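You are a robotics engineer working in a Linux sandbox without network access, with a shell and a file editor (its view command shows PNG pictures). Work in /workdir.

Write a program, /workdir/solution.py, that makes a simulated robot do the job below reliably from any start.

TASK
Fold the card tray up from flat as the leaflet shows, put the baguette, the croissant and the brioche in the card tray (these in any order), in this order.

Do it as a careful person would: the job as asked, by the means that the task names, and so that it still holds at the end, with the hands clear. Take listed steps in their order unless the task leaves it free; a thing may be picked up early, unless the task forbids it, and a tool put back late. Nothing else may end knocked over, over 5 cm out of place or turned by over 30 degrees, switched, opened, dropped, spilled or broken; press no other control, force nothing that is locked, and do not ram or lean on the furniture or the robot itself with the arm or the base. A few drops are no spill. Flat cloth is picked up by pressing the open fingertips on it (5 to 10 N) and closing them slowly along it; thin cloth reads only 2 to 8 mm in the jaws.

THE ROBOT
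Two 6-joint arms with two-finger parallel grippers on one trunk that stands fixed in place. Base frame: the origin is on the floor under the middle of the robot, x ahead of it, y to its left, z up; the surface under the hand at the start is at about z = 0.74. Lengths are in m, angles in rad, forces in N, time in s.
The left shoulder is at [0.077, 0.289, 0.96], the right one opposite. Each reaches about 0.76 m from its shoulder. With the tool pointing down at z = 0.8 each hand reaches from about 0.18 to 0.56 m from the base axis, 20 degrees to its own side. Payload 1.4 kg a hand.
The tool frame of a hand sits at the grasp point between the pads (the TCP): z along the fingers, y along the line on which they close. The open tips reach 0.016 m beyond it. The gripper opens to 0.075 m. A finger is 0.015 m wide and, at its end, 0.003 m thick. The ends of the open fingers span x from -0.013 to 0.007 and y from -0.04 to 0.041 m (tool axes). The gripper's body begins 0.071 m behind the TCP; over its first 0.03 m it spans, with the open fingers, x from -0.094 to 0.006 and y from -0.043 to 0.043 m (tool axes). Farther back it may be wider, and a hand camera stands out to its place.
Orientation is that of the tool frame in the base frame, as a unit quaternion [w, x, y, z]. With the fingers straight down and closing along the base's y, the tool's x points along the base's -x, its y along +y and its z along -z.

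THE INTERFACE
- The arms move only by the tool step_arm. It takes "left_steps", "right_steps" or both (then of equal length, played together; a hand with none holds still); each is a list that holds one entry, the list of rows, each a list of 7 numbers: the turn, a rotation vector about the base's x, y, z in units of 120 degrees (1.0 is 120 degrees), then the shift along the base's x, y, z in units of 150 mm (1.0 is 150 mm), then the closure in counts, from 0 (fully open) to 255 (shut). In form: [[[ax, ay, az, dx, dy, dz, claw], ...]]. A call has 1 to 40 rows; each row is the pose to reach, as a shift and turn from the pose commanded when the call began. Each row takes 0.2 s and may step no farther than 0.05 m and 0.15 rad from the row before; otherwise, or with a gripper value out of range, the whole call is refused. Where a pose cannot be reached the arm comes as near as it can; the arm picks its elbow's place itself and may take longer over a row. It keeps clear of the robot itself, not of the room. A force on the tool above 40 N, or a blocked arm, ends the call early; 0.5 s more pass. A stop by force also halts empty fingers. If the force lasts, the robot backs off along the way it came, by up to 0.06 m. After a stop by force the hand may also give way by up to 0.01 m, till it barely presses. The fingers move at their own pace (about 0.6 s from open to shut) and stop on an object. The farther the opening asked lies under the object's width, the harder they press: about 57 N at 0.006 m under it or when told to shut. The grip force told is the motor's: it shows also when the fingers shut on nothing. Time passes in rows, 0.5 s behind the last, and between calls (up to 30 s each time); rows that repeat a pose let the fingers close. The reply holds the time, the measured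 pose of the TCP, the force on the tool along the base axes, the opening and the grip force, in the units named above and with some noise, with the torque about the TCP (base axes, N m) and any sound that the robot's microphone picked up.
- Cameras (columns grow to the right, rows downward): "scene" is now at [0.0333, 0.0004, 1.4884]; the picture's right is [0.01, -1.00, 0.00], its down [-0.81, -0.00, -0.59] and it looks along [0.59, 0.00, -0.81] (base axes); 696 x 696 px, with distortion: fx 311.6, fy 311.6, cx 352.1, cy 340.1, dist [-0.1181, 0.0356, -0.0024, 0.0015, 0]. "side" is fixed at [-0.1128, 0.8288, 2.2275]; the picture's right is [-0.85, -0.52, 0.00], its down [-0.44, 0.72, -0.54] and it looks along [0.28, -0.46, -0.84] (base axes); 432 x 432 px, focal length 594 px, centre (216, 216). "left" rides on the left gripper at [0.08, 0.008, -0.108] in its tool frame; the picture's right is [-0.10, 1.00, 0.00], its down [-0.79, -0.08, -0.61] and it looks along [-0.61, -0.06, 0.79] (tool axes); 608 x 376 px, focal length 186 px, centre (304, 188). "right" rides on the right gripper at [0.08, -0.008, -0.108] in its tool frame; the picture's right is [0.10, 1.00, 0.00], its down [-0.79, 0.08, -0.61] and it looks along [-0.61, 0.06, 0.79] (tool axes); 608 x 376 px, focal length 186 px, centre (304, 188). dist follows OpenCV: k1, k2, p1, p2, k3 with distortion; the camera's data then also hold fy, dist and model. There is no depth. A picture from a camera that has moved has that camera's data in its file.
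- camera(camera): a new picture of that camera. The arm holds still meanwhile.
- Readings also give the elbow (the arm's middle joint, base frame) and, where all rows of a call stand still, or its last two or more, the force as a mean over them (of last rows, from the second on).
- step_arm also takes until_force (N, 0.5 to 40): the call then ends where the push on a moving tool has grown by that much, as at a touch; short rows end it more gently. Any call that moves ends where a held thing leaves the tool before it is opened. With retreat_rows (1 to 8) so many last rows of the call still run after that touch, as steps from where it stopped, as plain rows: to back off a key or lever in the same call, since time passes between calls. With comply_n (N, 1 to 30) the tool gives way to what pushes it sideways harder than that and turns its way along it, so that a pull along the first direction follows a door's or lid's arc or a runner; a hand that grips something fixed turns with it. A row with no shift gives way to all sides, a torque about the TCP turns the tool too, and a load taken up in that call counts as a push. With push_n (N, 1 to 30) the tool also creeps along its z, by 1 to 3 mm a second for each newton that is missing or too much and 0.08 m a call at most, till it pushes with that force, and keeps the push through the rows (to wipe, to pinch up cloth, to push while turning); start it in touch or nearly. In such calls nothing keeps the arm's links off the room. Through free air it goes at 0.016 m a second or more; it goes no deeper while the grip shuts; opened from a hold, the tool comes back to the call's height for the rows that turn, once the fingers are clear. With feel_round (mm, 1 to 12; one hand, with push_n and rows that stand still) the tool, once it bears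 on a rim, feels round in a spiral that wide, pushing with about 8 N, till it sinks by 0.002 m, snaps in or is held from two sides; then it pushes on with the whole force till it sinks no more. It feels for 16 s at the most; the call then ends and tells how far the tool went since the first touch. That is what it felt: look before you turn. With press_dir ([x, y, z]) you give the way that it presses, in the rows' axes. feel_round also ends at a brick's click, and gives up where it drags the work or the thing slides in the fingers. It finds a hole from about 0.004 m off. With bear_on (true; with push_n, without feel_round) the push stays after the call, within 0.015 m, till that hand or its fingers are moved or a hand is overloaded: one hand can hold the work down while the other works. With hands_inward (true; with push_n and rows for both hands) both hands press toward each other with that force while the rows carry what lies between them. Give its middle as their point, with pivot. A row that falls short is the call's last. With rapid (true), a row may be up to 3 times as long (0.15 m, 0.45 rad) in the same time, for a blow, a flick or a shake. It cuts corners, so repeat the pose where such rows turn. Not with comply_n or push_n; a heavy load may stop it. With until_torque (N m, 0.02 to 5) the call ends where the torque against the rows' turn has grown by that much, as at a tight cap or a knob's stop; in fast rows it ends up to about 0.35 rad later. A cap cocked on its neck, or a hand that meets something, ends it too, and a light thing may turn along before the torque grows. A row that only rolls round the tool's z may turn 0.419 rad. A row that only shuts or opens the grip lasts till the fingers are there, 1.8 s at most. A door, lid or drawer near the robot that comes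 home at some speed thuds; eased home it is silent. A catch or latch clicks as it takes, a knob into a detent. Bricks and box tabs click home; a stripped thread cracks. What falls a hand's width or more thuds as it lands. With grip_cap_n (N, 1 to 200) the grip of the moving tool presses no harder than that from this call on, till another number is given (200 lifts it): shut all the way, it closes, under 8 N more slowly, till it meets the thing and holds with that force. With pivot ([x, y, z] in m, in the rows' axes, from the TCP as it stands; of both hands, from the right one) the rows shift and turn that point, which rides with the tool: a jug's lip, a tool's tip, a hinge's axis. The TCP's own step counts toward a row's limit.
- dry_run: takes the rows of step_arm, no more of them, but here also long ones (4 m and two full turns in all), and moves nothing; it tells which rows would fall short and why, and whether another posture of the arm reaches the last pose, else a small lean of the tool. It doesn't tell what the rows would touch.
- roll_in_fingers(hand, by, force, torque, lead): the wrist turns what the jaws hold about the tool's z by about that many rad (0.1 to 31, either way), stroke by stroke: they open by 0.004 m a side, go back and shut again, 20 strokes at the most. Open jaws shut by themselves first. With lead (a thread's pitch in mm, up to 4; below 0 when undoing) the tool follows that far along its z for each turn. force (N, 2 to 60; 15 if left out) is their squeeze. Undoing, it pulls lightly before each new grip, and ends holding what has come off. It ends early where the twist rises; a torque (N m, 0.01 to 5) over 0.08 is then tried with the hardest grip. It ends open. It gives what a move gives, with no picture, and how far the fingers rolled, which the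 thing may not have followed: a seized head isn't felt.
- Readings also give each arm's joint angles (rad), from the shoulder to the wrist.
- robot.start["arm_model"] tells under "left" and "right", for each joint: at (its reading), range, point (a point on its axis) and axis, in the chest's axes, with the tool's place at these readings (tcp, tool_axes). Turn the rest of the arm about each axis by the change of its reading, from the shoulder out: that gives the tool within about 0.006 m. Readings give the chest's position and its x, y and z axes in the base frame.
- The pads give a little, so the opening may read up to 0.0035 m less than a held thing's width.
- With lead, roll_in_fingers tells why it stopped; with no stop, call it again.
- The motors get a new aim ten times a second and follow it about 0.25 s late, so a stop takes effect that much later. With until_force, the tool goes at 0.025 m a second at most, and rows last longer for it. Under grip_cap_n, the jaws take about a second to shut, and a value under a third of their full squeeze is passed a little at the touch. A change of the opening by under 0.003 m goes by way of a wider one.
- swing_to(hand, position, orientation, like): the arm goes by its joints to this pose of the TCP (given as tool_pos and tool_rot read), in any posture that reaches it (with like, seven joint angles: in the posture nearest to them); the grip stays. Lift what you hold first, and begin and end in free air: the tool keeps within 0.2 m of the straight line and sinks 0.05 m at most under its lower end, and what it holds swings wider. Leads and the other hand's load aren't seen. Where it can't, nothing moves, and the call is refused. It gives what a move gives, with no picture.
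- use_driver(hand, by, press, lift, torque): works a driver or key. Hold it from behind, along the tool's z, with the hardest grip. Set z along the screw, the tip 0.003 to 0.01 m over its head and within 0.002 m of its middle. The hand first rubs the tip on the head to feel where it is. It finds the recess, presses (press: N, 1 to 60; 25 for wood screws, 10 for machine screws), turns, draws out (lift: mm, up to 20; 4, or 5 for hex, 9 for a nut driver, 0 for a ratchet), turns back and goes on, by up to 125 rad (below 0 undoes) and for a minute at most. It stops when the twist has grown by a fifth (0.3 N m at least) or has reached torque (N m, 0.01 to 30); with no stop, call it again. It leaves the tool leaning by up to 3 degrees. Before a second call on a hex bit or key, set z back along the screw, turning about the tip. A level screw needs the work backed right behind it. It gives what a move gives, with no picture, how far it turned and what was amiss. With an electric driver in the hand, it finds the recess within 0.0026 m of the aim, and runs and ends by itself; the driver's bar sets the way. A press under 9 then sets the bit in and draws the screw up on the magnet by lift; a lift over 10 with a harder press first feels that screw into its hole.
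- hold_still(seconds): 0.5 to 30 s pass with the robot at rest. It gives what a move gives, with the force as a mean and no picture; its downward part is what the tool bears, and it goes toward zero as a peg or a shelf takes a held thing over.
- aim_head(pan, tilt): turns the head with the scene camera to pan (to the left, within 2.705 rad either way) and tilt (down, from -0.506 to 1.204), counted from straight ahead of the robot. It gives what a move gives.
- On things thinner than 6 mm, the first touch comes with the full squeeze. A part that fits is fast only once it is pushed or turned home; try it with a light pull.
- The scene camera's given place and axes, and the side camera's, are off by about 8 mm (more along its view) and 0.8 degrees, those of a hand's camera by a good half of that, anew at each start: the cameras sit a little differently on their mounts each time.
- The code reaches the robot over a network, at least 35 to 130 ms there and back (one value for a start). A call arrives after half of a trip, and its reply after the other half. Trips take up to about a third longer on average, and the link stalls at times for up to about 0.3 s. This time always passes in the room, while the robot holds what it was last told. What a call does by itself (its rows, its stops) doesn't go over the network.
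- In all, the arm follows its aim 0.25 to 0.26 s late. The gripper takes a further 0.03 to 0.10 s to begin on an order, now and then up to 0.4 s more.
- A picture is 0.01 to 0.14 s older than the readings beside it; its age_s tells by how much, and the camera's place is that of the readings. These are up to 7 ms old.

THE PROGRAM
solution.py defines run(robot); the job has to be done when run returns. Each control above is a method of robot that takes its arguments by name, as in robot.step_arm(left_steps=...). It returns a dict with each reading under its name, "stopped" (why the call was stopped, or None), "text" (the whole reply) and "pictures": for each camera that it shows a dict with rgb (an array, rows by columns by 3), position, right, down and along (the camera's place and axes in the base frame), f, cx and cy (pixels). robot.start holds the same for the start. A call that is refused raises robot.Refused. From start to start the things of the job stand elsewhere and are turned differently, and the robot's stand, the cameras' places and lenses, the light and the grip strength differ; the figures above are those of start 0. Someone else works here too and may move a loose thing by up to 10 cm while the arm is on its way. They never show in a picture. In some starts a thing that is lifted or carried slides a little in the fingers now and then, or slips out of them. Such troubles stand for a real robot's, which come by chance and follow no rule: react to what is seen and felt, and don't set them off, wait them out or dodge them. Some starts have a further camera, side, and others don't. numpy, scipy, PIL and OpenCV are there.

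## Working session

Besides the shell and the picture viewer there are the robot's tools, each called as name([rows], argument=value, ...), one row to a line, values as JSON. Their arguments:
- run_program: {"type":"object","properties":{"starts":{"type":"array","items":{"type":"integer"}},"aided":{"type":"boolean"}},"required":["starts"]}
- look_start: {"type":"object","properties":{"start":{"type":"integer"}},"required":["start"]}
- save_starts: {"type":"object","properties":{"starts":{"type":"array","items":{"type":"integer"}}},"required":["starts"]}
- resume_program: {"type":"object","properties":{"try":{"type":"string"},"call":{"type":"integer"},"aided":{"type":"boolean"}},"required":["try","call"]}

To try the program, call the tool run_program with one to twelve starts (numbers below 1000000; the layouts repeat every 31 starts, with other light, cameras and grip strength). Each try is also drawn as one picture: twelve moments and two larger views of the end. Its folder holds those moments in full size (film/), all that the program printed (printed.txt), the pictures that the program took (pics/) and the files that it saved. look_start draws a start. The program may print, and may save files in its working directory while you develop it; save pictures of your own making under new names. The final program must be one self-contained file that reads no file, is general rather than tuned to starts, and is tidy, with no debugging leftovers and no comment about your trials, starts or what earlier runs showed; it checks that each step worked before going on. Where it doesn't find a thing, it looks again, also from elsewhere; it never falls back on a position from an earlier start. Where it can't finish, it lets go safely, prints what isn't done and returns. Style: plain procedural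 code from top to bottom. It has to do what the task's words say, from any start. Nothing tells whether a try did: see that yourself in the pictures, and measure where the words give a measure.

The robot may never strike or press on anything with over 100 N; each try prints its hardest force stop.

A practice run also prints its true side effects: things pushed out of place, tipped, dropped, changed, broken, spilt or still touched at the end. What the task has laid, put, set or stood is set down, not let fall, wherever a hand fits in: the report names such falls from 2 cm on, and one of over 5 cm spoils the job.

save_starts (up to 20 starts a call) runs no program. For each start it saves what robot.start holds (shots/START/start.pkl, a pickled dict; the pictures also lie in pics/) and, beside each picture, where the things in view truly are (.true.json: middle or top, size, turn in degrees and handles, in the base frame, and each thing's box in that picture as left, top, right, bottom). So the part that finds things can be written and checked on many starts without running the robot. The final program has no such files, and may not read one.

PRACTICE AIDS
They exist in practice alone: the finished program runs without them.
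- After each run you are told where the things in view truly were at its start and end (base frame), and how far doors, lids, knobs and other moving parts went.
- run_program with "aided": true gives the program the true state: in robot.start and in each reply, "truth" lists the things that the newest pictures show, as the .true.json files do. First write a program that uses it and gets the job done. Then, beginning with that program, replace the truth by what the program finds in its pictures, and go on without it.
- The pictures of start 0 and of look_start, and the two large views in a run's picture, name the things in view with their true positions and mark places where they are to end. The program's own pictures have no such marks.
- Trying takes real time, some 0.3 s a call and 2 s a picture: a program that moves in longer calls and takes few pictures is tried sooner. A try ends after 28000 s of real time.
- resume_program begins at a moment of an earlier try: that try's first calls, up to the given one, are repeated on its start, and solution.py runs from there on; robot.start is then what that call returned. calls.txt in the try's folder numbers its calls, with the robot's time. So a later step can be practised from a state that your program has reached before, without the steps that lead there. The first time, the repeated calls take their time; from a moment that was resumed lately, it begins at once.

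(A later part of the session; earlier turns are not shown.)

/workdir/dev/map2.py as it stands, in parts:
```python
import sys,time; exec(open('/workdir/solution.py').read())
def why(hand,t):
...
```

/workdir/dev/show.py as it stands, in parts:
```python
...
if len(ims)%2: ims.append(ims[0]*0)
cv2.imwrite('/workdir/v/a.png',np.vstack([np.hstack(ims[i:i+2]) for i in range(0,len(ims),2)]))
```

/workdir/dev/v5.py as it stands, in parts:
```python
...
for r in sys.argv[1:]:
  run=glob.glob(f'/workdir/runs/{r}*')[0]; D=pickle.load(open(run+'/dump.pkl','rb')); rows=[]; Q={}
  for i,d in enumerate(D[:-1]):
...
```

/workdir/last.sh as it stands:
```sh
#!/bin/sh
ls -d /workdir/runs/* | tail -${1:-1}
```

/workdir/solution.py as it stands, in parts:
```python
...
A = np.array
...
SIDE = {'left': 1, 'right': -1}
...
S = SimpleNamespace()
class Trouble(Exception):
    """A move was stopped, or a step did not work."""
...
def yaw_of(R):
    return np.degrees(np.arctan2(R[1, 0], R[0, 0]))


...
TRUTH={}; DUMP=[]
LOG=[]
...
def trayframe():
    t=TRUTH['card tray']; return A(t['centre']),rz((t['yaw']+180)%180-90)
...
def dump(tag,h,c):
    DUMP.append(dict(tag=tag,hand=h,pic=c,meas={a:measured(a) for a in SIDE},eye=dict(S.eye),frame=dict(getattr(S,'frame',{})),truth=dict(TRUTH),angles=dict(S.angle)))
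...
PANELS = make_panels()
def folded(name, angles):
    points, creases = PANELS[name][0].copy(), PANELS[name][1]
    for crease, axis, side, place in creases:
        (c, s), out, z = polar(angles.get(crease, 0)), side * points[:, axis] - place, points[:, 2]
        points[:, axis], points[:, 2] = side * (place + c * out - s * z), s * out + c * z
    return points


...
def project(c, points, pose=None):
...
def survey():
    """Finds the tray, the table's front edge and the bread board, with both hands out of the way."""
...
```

run_program(starts=[1,8,20,24,9], aided=true)

```text
start 1: the program ran to its end; ended at 92 s after 58 calls; force stops 0; side effects: card tray is still touched; picture: runs/057_start1/film.png
truly, at the start (base frame, m): card tray middle [0.413, 0.098, 0.741], turned -84.0 degrees; baguette middle [0.496, -0.276, 0.77], turned -59.0 degrees; card tray inside top [0.417, 0.098, 0.742], turned -84.0 degrees; croissant middle [0.587, -0.426, 0.771], turned -59.0 degrees; brioche middle [0.515, -0.365, 0.78], turned -59.0 degrees; card tray front wall middle [0.303, 0.086, 0.741], turned to 0.0 degrees (shut 90.0, open 0.0); card tray right front ear middle [0.32, -0.061, 0.741], turned to 0.0 degrees (shut 90.0, open 0.0); card tray right outer wall middle [0.427, -0.035, 0.741], turned to 0.0 degrees (shut 90.0, open 0.0); card tray right wall top middle [0.43, -0.059, 0.741], turned to 0.0 degrees (shut 90.0, open 0.0); card tray right inner wall middle [0.432, -0.083, 0.741], turned to 0.0 degrees (shut 90.0, open 0.0); card tray left front ear middle [0.289, 0.233, 0.741], turned to 0.0 degrees (shut 90.0, open 0.0); card tray left outer wall middle [0.4, 0.23, 0.741], turned to 0.0 degrees (shut 90.0, open 0.0);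 card tray left wall top middle [0.397, 0.254, 0.741], turned to 0.0 degrees (shut 90.0, open 0.0); card tray back wall middle [0.523, 0.109, 0.741], turned to 0.0 degrees (shut 90.0, open 0.0); card tray right back ear middle [0.537, -0.038, 0.741], turned to 0.0 degrees (shut 90.0, open 0.0); card tray left inner wall middle [0.394, 0.278, 0.741], turned to 0.0 degrees (shut 90.0, open 0.0)
truly, at the end (base frame, m): card tray middle [0.412, 0.113, 0.741], turned -89.0 degrees; baguette middle [0.496, -0.276, 0.77], turned -59.0 degrees; card tray inside top [0.416, 0.113, 0.742], turned -89.0 degrees; croissant middle [0.587, -0.426, 0.771], turned -59.0 degrees; brioche middle [0.515, -0.365, 0.78], turned -59.0 degrees; card tray right outer wall middle [0.413, -0.02, 0.741], turned to 0.2 degrees (shut 90.0, open 0.0); card tray front wall middle [0.301, 0.112, 0.741], turned to 0.0 degrees (shut 90.0, open 0.0); card tray right wall top middle [0.414, -0.044, 0.741], turned to 0.4 degrees (shut 90.0, open 0.0); card tray back wall middle [0.523, 0.114, 0.741], turned to 0.0 degrees (shut 90.0, open 0.0); card tray right inner wall middle [0.414, -0.068, 0.741], turned to -0.0 degrees (shut 90.0, open 0.0); card tray left front ear middle [0.301, 0.26, 0.741], turned to -0.0 degrees (shut 90.0, open 0.0); card tray right back ear middle [0.523, -0.034, 0.741], turned to 0.0 degrees (shut 90.0, open 0.0); card tray right front ear middle [0.304, -0.036, 0.741], turned to 0.0 degrees (shut 90.0, open 0.0); card tray left outer wall middle [0.411, 0.246, 0.741], turned to 0.0 degrees (shut 90.0, open 0.0); card tray left wall top middle [0.41, 0.27, 0.741], turned to 0.2 degrees (shut 90.0, open 0.0); card tray left inner wall middle [0.41, 0.294, 0.741], turned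 to 0.0 degrees (shut 90.0, open 0.0)
truly, parts that move: card tray front wall turns from 90 (shut) to 0 (open) degrees: 0 at the start, 0 to 0 on the way, 0 at the end; card tray right front ear turns from 90 (shut) to 0 (open) degrees: 0 at the start, 0 to 0 on the way, 0 at the end; card tray right outer wall turns from 90 (shut) to 0 (open) degrees: 0 at the start, 0 to 0.2 on the way, 0.2 at the end; card tray right wall top turns from 90 (shut) to 0 (open) degrees: 0 at the start, 0 to 0.5 on the way, 0.4 at the end; card tray right inner wall turns from 90 (shut) to 0 (open) degrees: 0 at the start, 0 to 0 on the way, -0 at the end; card tray left front ear turns from 90 (shut) to 0 (open) degrees: 0 at the start, 0 to 0 on the way, -0 at the end; card tray left outer wall turns from 90 (shut) to 0 (open) degrees: 0 at the start, 0 to 0 on the way, 0 at the end; card tray left wall top turns from 90 (shut) to 0 (open) degrees: 0 at the start, 0 to 0.2 on the way, 0.2 at the end
TROUBLE a long wall does not come up

start 8: the program ran to its end; ended at 129 s after 79 calls; force stops 1, the hardest at 40 N; side effects: card tray is still touched; picture: runs/057_start8/film.png
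truly, at the start (base frame, m): card tray middle [0.503, 0.098, 0.741], turned -88.0 degrees; baguette middle [0.477, -0.307, 0.77], turned -14.0 degrees; card tray inside top [0.507, 0.098, 0.742], turned -88.0 degrees; croissant middle [0.647, -0.35, 0.771], turned -14.0 degrees; brioche middle [0.553, -0.357, 0.78], turned -14.0 degrees; card tray front wall middle [0.392, 0.093, 0.741], turned to 0.0 degrees (shut 90.0, open 0.0); card tray right front ear middle [0.4, -0.055, 0.741], turned to 0.0 degrees (shut 90.0, open 0.0); card tray left front ear middle [0.388, 0.241, 0.741], turned to 0.0 degrees (shut 90.0, open 0.0); card tray right outer wall middle [0.508, -0.035, 0.741], turned to 0.0 degrees (shut 90.0, open 0.0); card tray right wall top middle [0.509, -0.06, 0.741], turned to 0.0 degrees (shut 90.0, open 0.0); card tray right inner wall middle [0.51, -0.083, 0.741], turned to 0.0 degrees (shut 90.0, open 0.0); card tray left outer wall middle [0.497, 0.23, 0.741], turned to 0.0 degrees (shut 90.0, open 0.0); card tray left wall top middle [0.496, 0.255, 0.741], turned to 0.0 degrees (shut 90.0, open 0.0); card tray left inner wall middle [0.495, 0.279, 0.741], turned to 0.0 degrees (shut 90.0, open 0.0); card tray back wall middle [0.613, 0.102, 0.741], turned to 0.0 degrees (shut 90.0, open 0.0); card tray right back ear middle [0.618, -0.046, 0.741], turned to 0.0 degrees (shut 90.0, open 0.0)
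truly, at the end (base frame, m): card tray middle [0.399, 0.111, 0.741], turned -91.0 degrees; baguette middle [0.477, -0.307, 0.77], turned -14.0 degrees; card tray inside top [0.403, 0.111, 0.742], turned -91.0 degrees; croissant middle [0.647, -0.35, 0.771], turned -14.0 degrees; brioche middle [0.553, -0.357, 0.78], turned -14.0 degrees; card tray back wall middle [0.51, 0.108, 0.741], turned to -0.0 degrees (shut 90.0, open 0.0); card tray right outer wall middle [0.396, -0.022, 0.741], turned to 0.9 degrees (shut 90.0, open 0.0); card tray front wall middle [0.307, 0.113, 0.763], turned to 81.3 degrees (shut 90.0, open 0.0); card tray right wall top middle [0.396, -0.046, 0.742], turned to 0.4 degrees (shut 90.0, open 0.0); card tray right front ear middle [0.304, -0.035, 0.761], turned to -0.0 degrees (shut 90.0, open 0.0); card tray right inner wall middle [0.395, -0.07, 0.742], turned to -0.0 degrees (shut 90.0, open 0.0); card tray left back ear middle [0.511, 0.256, 0.741], turned to 0.0 degrees (shut 90.0, open 0.0); card tray right back ear middle [0.505, -0.04, 0.742], turned to 1.0 degrees (shut 90.0, open 0.0); card tray left outer wall middle [0.402, 0.244, 0.741], turned to 0.1 degrees (shut 90.0, open 0.0); card tray left wall top middle [0.402, 0.268, 0.741], turned to 0.4 degrees (shut 90.0, open 0.0); card tray left front ear middle [0.311, 0.261, 0.761], turned to -0.0 degrees (shut 90.0, open 0.0)
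truly, parts that move: card tray front wall turns from 90 (shut) to 0 (open) degrees: 0 at the start, -0.2 to 141.1 on the way, 81.3 at the end; card tray right front ear turns from 90 (shut) to 0 (open) degrees: 0 at the start, -6.1 to 0.1 on the way, -0 at the end; card tray left front ear turns from 90 (shut) to 0 (open) degrees: 0 at the start, -6.1 to 0 on the way, -0 at the end; card tray right outer wall turns from 90 (shut) to 0 (open) degrees: 0 at the start, -0.1 to 0.9 on the way, 0.9 at the end; card tray right wall top turns from 90 (shut) to 0 (open) degrees: 0 at the start, 0 to 0.5 on the way, 0.4 at the end; card tray right inner wall turns from 90 (shut) to 0 (open) degrees: 0 at the start, 0 to 0 on the way, -0 at the end; card tray left outer wall turns from 90 (shut) to 0 (open) degrees: 0 at the start, -0.1 to 0.1 on the way, 0.1 at the end; card tray left wall top turns from 90 (shut) to 0 (open) degrees: 0 at the start, 0 to 0.4 on the way, 0.4 at the end
TROUBLE stopped in row 3 (left hand): the force on the tool passed its limit at 40 N (the readings are from after the stop); the commanded pose is now the measured one

start 20: the program ran to its end; ended at 107 s after 62 calls; force stops 0; side effects: card tray is still touched; picture: runs/057_start20/film.png
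truly, at the start (base frame, m): card tray middle [0.389, 0.123, 0.741], turned -83.0 degrees; baguette middle [0.581, -0.311, 0.77], turned 173.0 degrees; card tray inside top [0.393, 0.123, 0.742], turned -83.0 degrees; croissant middle [0.407, -0.291, 0.771], turned 173.0 degrees; brioche middle [0.499, -0.271, 0.78], turned 173.0 degrees; card tray front wall middle [0.279, 0.109, 0.741], turned to 0.0 degrees (shut 90.0, open 0.0); card tray right front ear middle [0.3, -0.038, 0.741], turned to 0.0 degrees (shut 90.0, open 0.0); wooden bread board middle [0.494, -0.301, 0.746], turned 173.0 degrees; card tray right outer wall middle [0.406, -0.009, 0.741], turned to 0.0 degrees (shut 90.0, open 0.0); card tray right wall top middle [0.409, -0.033, 0.741], turned to 0.0 degrees (shut 90.0, open 0.0); card tray right inner wall middle [0.412, -0.057, 0.741], turned to 0.0 degrees (shut 90.0, open 0.0); card tray left front ear middle [0.262, 0.256, 0.741], turned to 0.0 degrees (shut 90.0, open 0.0); card tray left outer wall middle [0.372, 0.255, 0.741], turned to 0.0 degrees (shut 90.0, open 0.0); card tray left wall top middle [0.369, 0.279, 0.741], turned to 0.0 degrees (shut 90.0, open 0.0); card tray back wall middle [0.499, 0.137, 0.741], turned to 0.0 degrees (shut 90.0, open 0.0); card tray right back ear middle [0.516, -0.01, 0.741], turned to 0.0 degrees (shut 90.0, open 0.0)
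truly, at the end (base frame, m): card tray middle [0.398, 0.114, 0.741], turned -89.0 degrees; baguette middle [0.581, -0.311, 0.77], turned 173.0 degrees; card tray inside top [0.402, 0.114, 0.742], turned -89.0 degrees; croissant middle [0.407, -0.291, 0.771], turned 173.0 degrees; brioche middle [0.499, -0.271, 0.78], turned 173.0 degrees; card tray right outer wall middle [0.401, -0.019, 0.741], turned to 0.2 degrees (shut 90.0, open 0.0); card tray front wall middle [0.288, 0.111, 0.741], turned to 0.0 degrees (shut 90.0, open 0.0); card tray right wall top middle [0.401, -0.044, 0.741], turned to 0.4 degrees (shut 90.0, open 0.0); card tray back wall middle [0.509, 0.116, 0.741], turned to 0.1 degrees (shut 90.0, open 0.0); card tray right inner wall middle [0.402, -0.068, 0.741], turned to -0.0 degrees (shut 90.0, open 0.0); card tray right back ear middle [0.51, -0.032, 0.741], turned to 0.1 degrees (shut 90.0, open 0.0); card tray left front ear middle [0.286, 0.26, 0.741], turned to 0.1 degrees (shut 90.0, open 0.0); card tray right front ear middle [0.292, -0.037, 0.741], turned to 0.4 degrees (shut 90.0, open 0.0); card tray left outer wall middle [0.396, 0.246, 0.741], turned to 0.0 degrees (shut 90.0, open 0.0); card tray left wall top middle [0.395, 0.271, 0.741], turned to 0.2 degrees (shut 90.0, open 0.0); card tray left inner wall middle [0.395, 0.295, 0.741], turned to -0.0 degrees (shut 90.0, open 0.0)
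truly, parts that move: card tray front wall turns from 90 (shut) to 0 (open) degrees: 0 at the start, 0 to 0 on the way, 0 at the end; card tray right front ear turns from 90 (shut) to 0 (open) degrees: 0 at the start, 0 to 0.4 on the way, 0.4 at the end; card tray right outer wall turns from 90 (shut) to 0 (open) degrees: 0 at the start, 0 to 0.2 on the way, 0.2 at the end; card tray right wall top turns from 90 (shut) to 0 (open) degrees: 0 at the start, 0 to 0.4 on the way, 0.4 at the end; card tray right inner wall turns from 90 (shut) to 0 (open) degrees: 0 at the start, 0 to 0 on the way, -0 at the end; card tray left front ear turns from 90 (shut) to 0 (open) degrees: 0 at the start, 0 to 0.1 on the way, 0.1 at the end; card tray left outer wall turns from 90 (shut) to 0 (open) degrees: 0 at the start, 0 to 0 on the way, 0 at the end; card tray left wall top turns from 90 (shut) to 0 (open) degrees: 0 at the start, 0 to 0.2 on the way, 0.2 at the end
TROUBLE a long wall does not come up

start 24: the program ran to its end; ended at 111 s after 71 calls; force stops 0; side effects: card tray is still touched; picture: runs/057_start24/film.png
truly, at the start (base frame, m): card tray middle [0.517, 0.196, 0.741], turned 70.0 degrees; baguette middle [0.467, -0.244, 0.77], turned -19.0 degrees; card tray inside top [0.513, 0.198, 0.742], turned 70.0 degrees; croissant middle [0.632, -0.301, 0.771], turned -19.0 degrees; brioche middle [0.538, -0.3, 0.78], turned -19.0 degrees; card tray left back ear middle [0.363, 0.095, 0.741], turned to 0.0 degrees (shut 90.0, open 0.0); card tray left wall top middle [0.462, 0.049, 0.741], turned to 0.0 degrees (shut 90.0, open 0.0); card tray left inner wall middle [0.454, 0.026, 0.741], turned to 0.0 degrees (shut 90.0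, open 0.0); card tray left outer wall middle [0.471, 0.072, 0.741], turned to 0.0 degrees (shut 90.0, open 0.0); card tray back wall middle [0.413, 0.235, 0.741], turned to 0.0 degrees (shut 90.0, open 0.0); card tray left front ear middle [0.568, 0.02, 0.741], turned to 0.0 degrees (shut 90.0, open 0.0); card tray right back ear middle [0.466, 0.373, 0.741], turned to 0.0 degrees (shut 90.0, open 0.0); card tray front wall middle [0.621, 0.158, 0.741], turned to 0.0 degrees (shut 90.0, open 0.0); card tray right outer wall middle [0.563, 0.321, 0.741], turned to 0.0 degrees (shut 90.0, open 0.0); wooden bread board middle [0.55, -0.273, 0.746], turned -19.0 degrees; card tray right wall top middle [0.572, 0.344, 0.741], turned to 0.0 degrees (shut 90.0, open 0.0)
truly, at the end (base frame, m): card tray middle [0.4, 0.126, 0.741], turned 87.0 degrees; baguette middle [0.467, -0.244, 0.77], turned -19.0 degrees; card tray inside top [0.396, 0.126, 0.742], turned 87.0 degrees; croissant middle [0.632, -0.301, 0.771], turned -19.0 degrees; brioche middle [0.538, -0.3, 0.78], turned -19.0 degrees; card tray left outer wall middle [0.394, -0.007, 0.741], turned to 0.1 degrees (shut 90.0, open 0.0); card tray back wall middle [0.307, 0.13, 0.763], turned to 79.3 degrees (shut 90.0, open 0.0); card tray left wall top middle [0.393, -0.031, 0.741], turned to -0.3 degrees (shut 90.0, open 0.0); card tray left back ear middle [0.3, -0.018, 0.761], turned to -0.5 degrees (shut 90.0, open 0.0); card tray right front ear middle [0.516, 0.269, 0.741], turned to 0.1 degrees (shut 90.0, open 0.0); card tray left inner wall middle [0.391, -0.055, 0.741], turned to 0.3 degrees (shut 90.0, open 0.0); card tray right inner wall middle [0.408, 0.307, 0.741], turned to 0.0 degrees (shut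 90.0, open 0.0); card tray right wall top middle [0.407, 0.283, 0.741], turned to 0.2 degrees (shut 90.0, open 0.0); card tray right outer wall middle [0.406, 0.259, 0.741], turned to 0.1 degrees (shut 90.0, open 0.0); card tray front wall middle [0.51, 0.121, 0.741], turned to 0.1 degrees (shut 90.0, open 0.0); card tray left front ear middle [0.502, -0.027, 0.741], turned to 0.0 degrees (shut 90.0, open 0.0)
truly, parts that move: card tray left back ear turns from 90 (shut) to 0 (open) degrees: 0 at the start, -5.4 to 0 on the way, -0.5 at the end; card tray left wall top turns from 90 (shut) to 0 (open) degrees: 0 at the start, -0.3 to 0.2 on the way, -0.3 at the end; card tray left inner wall turns from 90 (shut) to 0 (open) degrees: 0 at the start, 0 to 0.5 on the way, 0.3 at the end; card tray left outer wall turns from 90 (shut) to 0 (open) degrees: 0 at the start, -0.1 to 0.1 on the way, 0.1 at the end; card tray back wall turns from 90 (shut) to 0 (open) degrees: 0 at the start, -0.1 to 140 on the way, 79.3 at the end; card tray left front ear turns from 90 (shut) to 0 (open) degrees: 0 at the start, 0 to 0 on the way, 0 at the end; card tray right back ear turns from 90 (shut) to 0 (open) degrees: 0 at the start, -5.4 to 0 on the way, -0.5 at the end; card tray front wall turns from 90 (shut) to 0 (open) degrees: 0 at the start, 0 to 0.1 on the way, 0.1 at the end
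TROUBLE the tray is not where it was

start 9: the program ran to its end; ended at 96 s after 60 calls; force stops 0; side effects: card tray is still touched; picture: runs/057_start9/film.png
truly, at the start (base frame, m): card tray middle [0.427, 0.175, 0.741], turned -96.0 degrees; baguette middle [0.533, -0.173, 0.77], turned -158.0 degrees; card tray inside top [0.431, 0.174, 0.742], turned -96.0 degrees; croissant middle [0.371, -0.238, 0.771], turned -158.0 degrees; brioche middle [0.442, -0.177, 0.78], turned -158.0 degrees; card tray front wall middle [0.317, 0.187, 0.741], turned to 0.0 degrees (shut 90.0, open 0.0); card tray right front ear middle [0.303, 0.04, 0.741], turned to 0.0 degrees (shut 90.0, open 0.0); card tray right outer wall middle [0.413, 0.043, 0.741], turned to 0.0 degrees (shut 90.0, open 0.0); card tray right wall top middle [0.41, 0.019, 0.741], turned to 0.0 degrees (shut 90.0, open 0.0); card tray left front ear middle [0.335, 0.334, 0.741], turned to 0.0 degrees (shut 90.0, open 0.0); card tray left outer wall middle [0.442, 0.307, 0.741], turned to 0.0 degrees (shut 90.0, open 0.0); card tray right inner wall middle [0.407, -0.005, 0.741], turned to 0.0 degrees (shut 90.0, open 0.0); card tray left wall top middle [0.444, 0.331, 0.741], turned to 0.0 degrees (shut 90.0, open 0.0); card tray back wall middle [0.537, 0.163, 0.741], turned to 0.0 degrees (shut 90.0, open 0.0); card tray left inner wall middle [0.447, 0.355, 0.741], turned to 0.0 degrees (shut 90.0, open 0.0); card tray right back ear middle [0.519, 0.016, 0.741], turned to 0.0 degrees (shut 90.0, open 0.0)
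truly, at the end (base frame, m): card tray middle [0.415, 0.157, 0.741], turned -92.0 degrees; baguette middle [0.533, -0.173, 0.77], turned -158.0 degrees; card tray inside top [0.419, 0.157, 0.742], turned -92.0 degrees; croissant middle [0.371, -0.238, 0.771], turned -158.0 degrees; brioche middle [0.442, -0.177, 0.78], turned -158.0 degrees; card tray right outer wall middle [0.411, 0.024, 0.741], turned to 0.2 degrees (shut 90.0, open 0.0); card tray front wall middle [0.305, 0.16, 0.741], turned to 0.0 degrees (shut 90.0, open 0.0); card tray right wall top middle [0.411, 0.0, 0.741], turned to 0.4 degrees (shut 90.0, open 0.0); card tray back wall middle [0.526, 0.154, 0.741], turned to 0.1 degrees (shut 90.0, open 0.0); card tray right inner wall middle [0.41, -0.024, 0.741], turned to -0.0 degrees (shut 90.0, open 0.0); card tray right back ear middle [0.52, 0.006, 0.741], turned to 0.0 degrees (shut 90.0, open 0.0); card tray left front ear middle [0.311, 0.308, 0.741], turned to 0.0 degrees (shut 90.0, open 0.0); card tray right front ear middle [0.302, 0.012, 0.741], turned to 0.0 degrees (shut 90.0, open 0.0); card tray left outer wall middle [0.419, 0.29, 0.741], turned to 0.0 degrees (shut 90.0, open 0.0); card tray left wall top middle [0.42, 0.314, 0.741], turned to 0.4 degrees (shut 90.0, open 0.0); card tray left inner wall middle [0.421, 0.338, 0.741], turned to -0.0 degrees (shut 90.0, open 0.0)
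truly, parts that move: card tray front wall turns from 90 (shut) to 0 (open) degrees: 0 at the start, 0 to 0.1 on the way, 0 at the end; card tray right front ear turns from 90 (shut) to 0 (open) degrees: 0 at the start, 0 to 0 on the way, 0 at the end; card tray right outer wall turns from 90 (shut) to 0 (open) degrees: 0 at the start, -0.1 to 0.2 on the way, 0.2 at the end; card tray right wall top turns from 90 (shut) to 0 (open) degrees: 0 at the start, 0 to 0.5 on the way, 0.4 at the end; card tray left front ear turns from 90 (shut) to 0 (open) degrees: 0 at the start, 0 to 0 on the way, 0 at the end; card tray left outer wall turns from 90 (shut) to 0 (open) degrees: 0 at the start, 0 to 0 on the way, 0 at the end; card tray right inner wall turns from 90 (shut) to 0 (open) degrees: 0 at the start, 0 to 0 on the way, -0 at the end; card tray left wall top turns from 90 (shut) to 0 (open) degrees: 0 at the start, 0 to 0.4 on the way, 0.4 at the end
TROUBLE a long wall does not come up
```

```bash
cd /workdir; for r in $(./last.sh 5); do echo "== $r"; grep "#\|TROUB\|NOTE\|CLICK\|held" $r/log.txt | cut -c1-150; done
```

```text
== /workdir/runs/057_start1
    #3  tray [0.413, 0.098, 0.741] -84.0 tilt 0 
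    #10  tray [0.413, 0.098, 0.741] -84.0 tilt 0 
    #28  tray [0.413, 0.112, 0.741] -89.0 tilt 0 
    #28  tray [0.413, 0.112, 0.741] -89.0 tilt 0 
TROUBLE a long wall does not come up
== /workdir/runs/057_start20
    #3  tray [0.389, 0.123, 0.741] -83.0 tilt 0 
    #10  tray [0.389, 0.123, 0.741] -83.0 tilt 0 
    #28  tray [0.398, 0.112, 0.741] -89.0 tilt 0 
    #28  tray [0.398, 0.112, 0.741] -89.0 tilt 0 
TROUBLE a long wall does not come up
== /workdir/runs/057_start24
    #3  tray [0.517, 0.196, 0.741] 70.0 tilt 0 
    #10  tray [0.517, 0.196, 0.741] 70.0 tilt 0 
    #28  tray [0.396, 0.126, 0.741] 90.0 tilt 0 
    #28  tray [0.396, 0.126, 0.741] 90.0 tilt 0 
   held [-8.3  3.6] [-5.1 -8.8] 0.0 B=114 RBe=-0 LBe=-0
    #62  tray [0.4, 0.126, 0.741] 87.0 tilt 0 B=79
TROUBLE the tray is not where it was
== /workdir/runs/057_start8
    #3  tray [0.503, 0.098, 0.741] -88.0 tilt 0 
    #10  tray [0.503, 0.098, 0.741] -88.0 tilt 0 
    #28  tray [0.4, 0.11, 0.741] -89.0 tilt 0 
    #28  tray [0.4, 0.11, 0.741] -89.0 tilt 0 
   held [-6.  3.] [ -5.7 -10.7] 0.0 
    #62  tray [0.399, 0.11, 0.741] -91.0 tilt 0 F=81
  NOTE stopped in row 3 (left hand): the force on the tool passed its limit at 40 N (the readings are from after the stop); the commanded pose is now 
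TROUBLE stopped in row 3 (left hand): the force on the tool passed its limit at 40 N (the readings are from after the stop); the commanded pose is now
== /workdir/runs/057_start9
    #3  tray [0.427, 0.175, 0.741] -96.0 tilt 0 
    #10  tray [0.427, 0.175, 0.741] -96.0 tilt 0 
    #28  tray [0.416, 0.156, 0.741] -92.0 tilt 0 
    #28  tray [0.416, 0.156, 0.741] -92.0 tilt 0 
TROUBLE a long wall does not come up
```

```bash
cd /workdir; for r in runs/057_start1 runs/057_start20 runs/057_start8 runs/057_start24; do echo "== $r"; awk '/^plan/{n++} n>=2' $r/log.txt | cut -c1-130; done
```

```text
== runs/057_start1
plan -1.15 [ 0.015 -0.05   0.001] [35.  0.  0.] [0.05]
   fit 244 264 0.0 [ 0.2 -0.4 -0.1] [-0.9 -1.7  3.1] []
  locate right [0.4145 0.1149 0.7379] [-2.5  2.3 -0.9]
hold [  9.1 -52.9  -0.7] [6.4, -1.8, 19.3]
   fit 279 307 0.047 [-0.7 -0.7  0.1] [5.5 1.2 1.3] []
  locate left [0.4082 0.112  0.7397] [0.5 2.9 2.4]
   down [65.7 -6.8] [-0.5 -2.1] 0.0 
   meet [64.7 -0.7] [-5.2 -2.6] 0.0 
   push [64.6 -0.7] [-9.2 -4.5] 0.0 
   meet [64.5 -0.8] [-5.2 -4.1] 0.0 
   push [64.5 -0.3] [-9.2 -6.1] 0.0 
   meet [64.6 -0.9] [-5.6 -4.6] 0.0 
   push [64.7 -0.7] [-9.6 -7.7] 0.0 
   meet [64.9 -0.8] [-6.3 -5.2] 0.0 
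   push [65.  -0.6] [-10.2  -6.5] 0.0 
   meet [64.8 -0.9] [-6.6 -5.8] 0.0 
   push [64.7 -0.5] [-10.6  -7.6] 0.0 
TROUBLE a long wall does not come up
== runs/057_start20
plan -1.07 [ 0.015 -0.05   0.001] [45.  0.  0.] [0.03]
   fit 254 263 0.0 [-1.4  2.2  1.2] [ 0.3 -2.6  2.5] []
  locate right [0.3985 0.1144 0.7385] [ 0.4 -2.1  3.7]
hold [ 13.4 -49.    1.6] [2.1, -2.9, 18.9]
   fit 254 272 0.016 [ 0.3 -0.8  0.2] [ 3.  -3.6  1. ] []
  locate left [0.3957 0.1154 0.74  ] [0.3 2.2 2.6]
   down [65.6  1.8] [ -2.6 -19.5] 0.0 
   meet [42.4 -0.2] [-1.2  1.8] 0.0 
   push [42.1  0.4] [-5.1 -0.6] 0.0 
   ratchet [52.2  6. ] [0.6 2.7] 0.0 
   meet [33.4  3.2] [-0.4  0.5] 0.0 
   push [9.4 9.4] [-0.6  0. ] 0.0 
   meet [42.6 -0.4] [-1.7  1.9] 0.0 
   push [42.2  0. ] [-5.7 -2.2] 0.0 
   up [-43.8  57. ] [0.9 2.2] 0.0 
   meet [43.9 -0.2] [-3. -2.] 0.0 
   push [43.7 -0.1] [-6.4 -2.9] 0.0 
   up [-43.4  56.1] [1.3 3.3] 0.0 
   meet [56.6 -0.8] [-5.4 -4.8] 0.0 
   push [43.4 -0.1] [-7.1 -5.6] 0.0 
   up [-42.7  56.7] [1.5 3.8] 0.0 
TROUBLE a long wall does not come up
== runs/057_start8
plan -1.2 [ 0.015 -0.05   0.001] [35.  0.  0.] [0.05]
   fit 280 307 0.0 [-0.2 -0.3 -0.2] [ 2.9 -9.3 -1.7] []
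  locate right [0.3978 0.1172 0.7427] [-0.1 -0.6  0.4]
hold [  9.5 -51.2  -1.3] [5.3, -0.4, 18.6]
   fit 192 213 0.011 [ 0.2  0.2 -0.3] [-1.2 -0.4  1.3] []
  locate left [0.4021 0.1084 0.7397] [ 1.1 -1.3 -3.6]
   meet [44.7 -8.1] [-1.8  0.5] 0.0 
   push [44.4 -8.1] [-5.6 -2.8] 0.0 
   up [31.3 16.9] [-10.2  -0.3] 0.0 F=32
   up [17.7 31.2] [-6.6 -1.3] 0.0 F=59
   stand [-11.8  37.6] [-2.9 -0.5] 0.0 F=101
   4 [-8.2 36.1] [-1.7  1.3] 0.0 F=96
   4 [-16.3  28.9] [-3.5 -1.3] 0.0 F=112
   4 [-18.3  23.4] [-3.6 -2.9] 0.0 F=122
   4 [-20.8  21.4] [-2.4 -2.7] 0.0 F=129
   4 [-22.7  19.4] [-2.  -1.8] 0.0 F=135
   8 [-22.   17.8] [-3.1 -4.1] 0.0 F=138
   10 [-21.   16.6] [-4.2 -6.4] 0.0 RFe=-2 LFe=-2
   14 [-19.7  15.1] [-4.5 -6.9] 0.0 F=139 RFe=-4 LFe=-4
   16 [-19.7  14.9] [ -6.3 -12.7] 0.0 F=141 RFe=-6 LFe=-6
   20 [-6.1  5. ] [ -6. -12.] 0.0 F=113 RFe=-0 LFe=-0
   held [-6.  3.] [ -5.7 -10.7] 0.0 
   fit 305 324 0.0 [-0.3  0.3  2.6] [ 1.9 -0.4 -1.6] [-4.]
  locate right [0.3959 0.1176 0.7443] [ 0.2 -0.9 -2.1]
    #62  tray [0.399, 0.11, 0.741] -91.0 tilt 0 F=81
plan -0.98 [-0.035 -0.05   0.001] [45.  0.  0.] [0.01]
   fit 414 465 0.004 [ 0.2 -1.1  0. ] [-2.1 -1.1  1.3] [-9.]
  locate right [0.398  0.1187 0.743 ] [ 0.   0.1 -2.2]
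hold [-35.8 -52.5   1.3] [0.3, 0.8, 16.5]
   fit 126 144 0.045 [-0.5  0.6  2.7] [-8.5  2.  -3.2] [0.]
  locate left [0.4117 0.1065 0.7429] [ 1.6 -1.9 -6.3]
   down [51.6 -0.9] [ 0.7 -5.2] 0.0 F=81
   meet [51.9  0.3] [-3.2 -0.8] 0.0 
   push [44.4 -0.2] [-6.1  1.1] 0.0 
   ratchet [52.9 11.9] [ 0.1 -1.3] 0.0 
  NOTE stopped in row 3 (left hand): the force on the tool passed its limit at 40 N (the readings are from after the stop); the co
TROUBLE stopped in row 3 (left hand): the force on the tool passed its limit at 40 N (the readings are from after the stop); the c
== runs/057_start24
plan -1.21 [ 0.015 -0.05   0.001] [25.  0.  0.] [0.05]
   fit 244 264 0.0 [-0.2  0.3  0.2] [  9.  -14.   -3.5] []
  locate right [0.3901 0.14   0.7445] [ 2.1 -4.3  2.2]
hold [  6.8 -50.   -3.2] [6.4, 0.3, 19.2]
   fit 176 186 0.002 [-0.7 -0.8  0.3] [ 5.7 -0.3  0. ] []
  locate left [0.3934 0.1263 0.741 ] [ 1.2 -0.3 -1.9]
   meet [42.  -7.8] [-1.7 -0.2] 0.0 
   push [41.4 -7.7] [-5.9 -4.2] 0.0 
   up [30.3 15.4] [-9.8  2.9] 0.0 B=31
   up [15.4 31.3] [-6.7 -1. ] 0.0 B=60
   stand [-12.5  37.6] [-2.8  0.9] 0.0 B=98
   4 [-8.2 38.6] [-2.7 -0.6] 0.0 B=93
   4 [-14.   28.3] [-4.  -2.8] 0.0 B=103
   4 [-13.1  23.9] [-3.1 -1.6] 0.0 
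   8 [-16.1  23.3] [-4.4 -2.4] 0.0 B=111
   10 [-19.5  21.7] [-4.9 -3.4] 0.0 B=122
   10 [-25.1  18.8] [-3.8 -4.6] 0.0 B=137
   10 [-25.8  17.6] [-5.4 -8.6] 0.0 B=140 RBe=-3 LBe=-3
   14 [-21.4  14.1] [-4.7 -7. ] 0.0 RBe=-5 LBe=-5
   16 [-18.5  12.4] [-4.5 -7.5] 0.0 
   20 [-17.8  11.5] [ -5.4 -13.3] 0.0 
   held [-8.3  3.6] [-5.1 -8.8] 0.0 B=114 RBe=-0 LBe=-0
   fit 264 280 0.0 [-0.4  0.1  2.7] [-0.1 -0.9 -2.2] [-6.]
  locate right [0.3903 0.1409 0.7466] [ 2.6 -4.4 -0.4]
    #62  tray [0.4, 0.126, 0.741] 87.0 tilt 0 B=79
plan -0.85 [-0.035 -0.05   0.001] [35.  0.  0.] [0.01]
   fit 413 478 0.002 [ 0.2 -0.2  0.6] [-0.3 -1.4 -0.6] [-8.]
  locate right [0.3906 0.1423 0.7472] [ 2.4 -4.2 -1.1]
hold [-37.9 -54.2  -1.1] [-0.8, 0.5, 18.3]
   fit 152 165 0.079 [-0.4 -0.1  2.7] [-12.    6.   -0.6] [-5.]
TROUBLE the tray is not where it was
```

```bash
cd /workdir; cat > dev/v6.py <<'E'
# survey on dumped scene pictures, with overlay
import sys,pickle,glob
exec(open('/workdir/solution.py').read())
def park(h): pass
ims=[]
for a in sys.argv[1:]:
  r,idx=a.split(':'); run=glob.glob(f'/workdir/runs/{r}*')[0]; D=pickle.load(open(run+'/dump.pkl','rb'))
  for i,d in enumerate(D):
    if d['tag']!='scene' or (idx and str(i) not in idx.split(',')): continue
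    TRUTH.clear(); TRUTH.update(d['truth']); S.angle=dict(d['angles']); S.bias=np.zeros(3); S.head_turned=False; S.offset={h:np.zeros(3) for h in SIDE}
    picture=lambda cam: dict(d['pic']); LOG.clear()
    class Rb:
        def aim_head(s,**k): raise Trouble('look again')
    S.robot=Rb()
    try: survey()
    except Trouble as e: print(r,i,e,LOG); 
    else:
      o,T=trayframe(); print(r,i,((S.tray[0]-o)*1000).round(1),round(yaw_of(S.tray[1])-yaw_of(T),1),[l for l in LOG if 'fit' in l][-1][:110])
    (view,bent),seen=S.dbg; c=d['pic']; m=project(c,A([[0,0,0.]]),view)[0].astype(int); x0,y0=m[0]-100,m[1]-65
    im=cv2.resize(c['rgb'][y0:y0+130,x0:x0+200,::-1],None,fx=3,fy=3,interpolation=cv2.INTER_CUBIC)
    for q in seen: cv2.circle(im,tuple(np.int32((q-[x0,y0]+.5)*3)),1,(0,0,255),-1)
    for n in PANELS: cv2.polylines(im,[np.int32((project(c,folded(n,bent),view)-[x0,y0]+.5)*3)],True,(0,255,0),1) if 0 else 0
    cv2.putText(im,f'{r} {i}',(3,14),0,.5,(0,255,255),1); ims.append(im)
ims=ims[:6]
if len(ims)%2: ims.append(ims[0]*0)
cv2.imwrite('/workdir/v/a.png',np.vstack([np.hstack(ims[i:i+2]) for i in range(0,len(ims),2)]))
E
python3 dev/v6.py 045_start1:4,8,11,25,32 047_start1:
```

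```text
Traceback (most recent call last):
  File "/workdir/dev/v6.py", line 15, in <module>
    try: survey()
         ~~~~~~^^
  File "<string>", line 653, in survey
  File "<string>", line 363, in dump
  File "<string>", line 194, in measured
AttributeError: 'types.SimpleNamespace' object has no attribute 'last'
```

View /workdir/v/a.png

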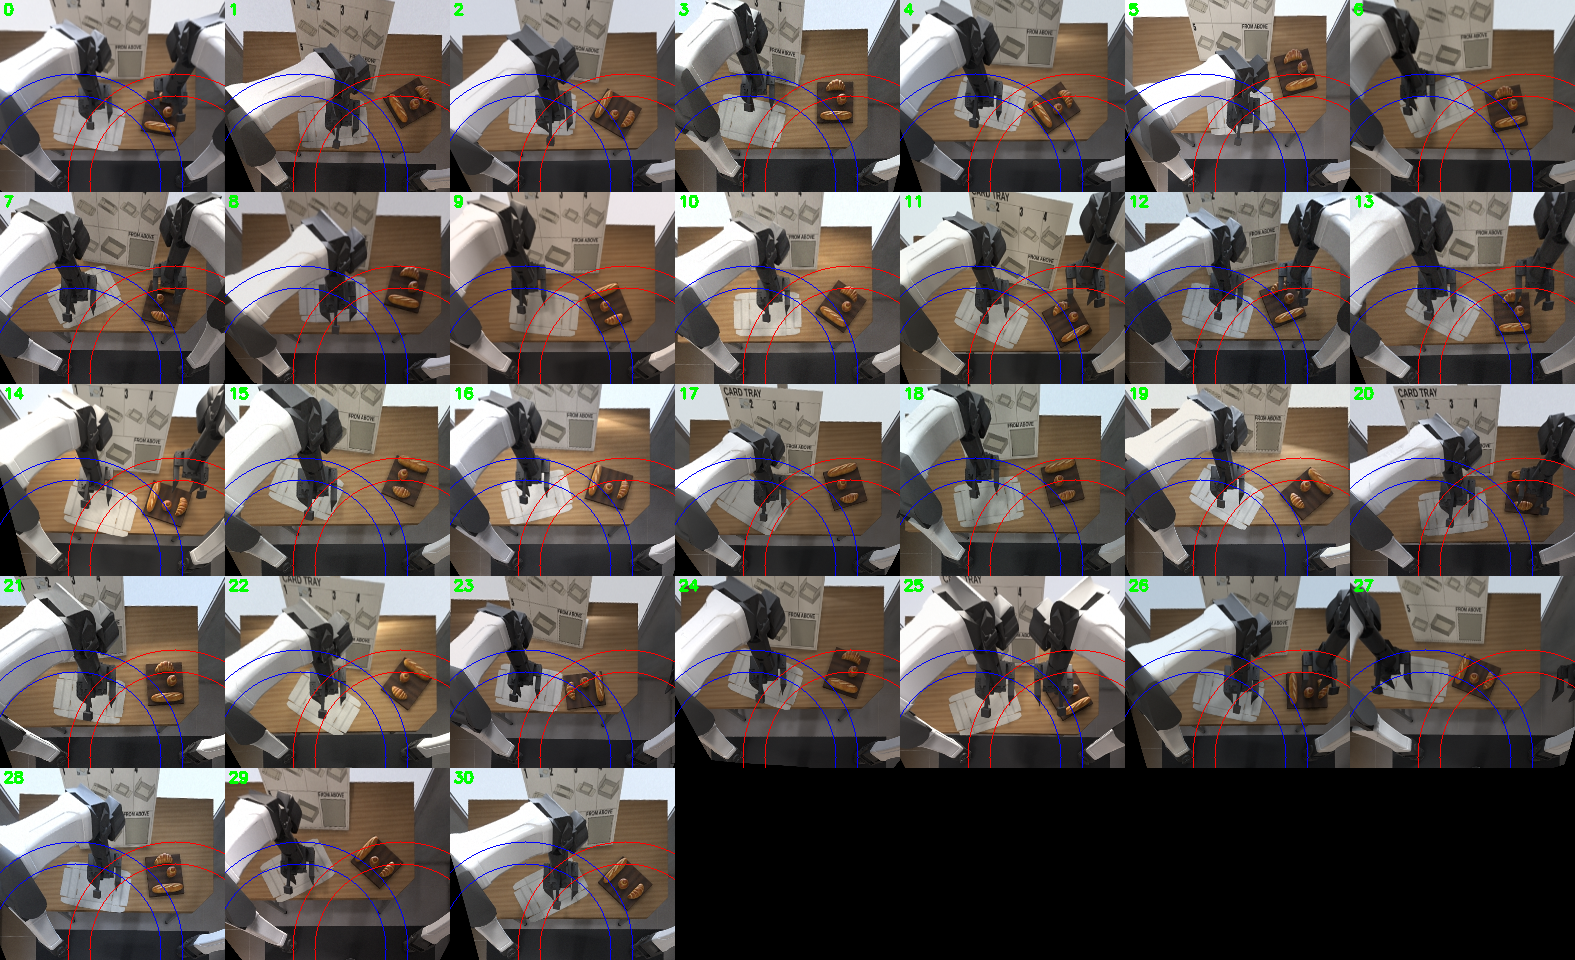

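```bash
cd /workdir; sed -i 's/^def park(h): pass/def park(h): pass\ndef dump(*a): pass/' dev/v6.py; python3 dev/v6.py 045_start1:4,8,11,25,32 047_start1: && echo ok
```

```text
045_start1 4 [-0.7  1.9  0. ] -0.9    fit 385 394 0.0 [-0.1 -0.  -0.1] [ 1.8  0.1 -1.1] []
045_start1 8 [-1.5  1.7  0. ] -1.1    fit 473 503 0.029 [-0.   0.1  0.1] [-0.5  0.8 -1.1] [-1. -1.  2.]
045_start1 11 [15.   0.5  0. ] -1.4    fit 294 320 0.053 [-0.  -0.   0.4] [-16.5   1.1  -1.2] [ 1. 24.  5.]
045_start1 25 [14.1 -0.2  0. ] -1.4    fit 329 353 0.025 [ 0.  -0.  -0.6] [-3.6  0.3 -1.1] [41.  2. -6. -1.  0.  3.]
047_start1 0 look again ['   fit 215 250 0.393 [-0.1  0.   0.3] [  6.9   2.8 -11.7] []']
ok
```

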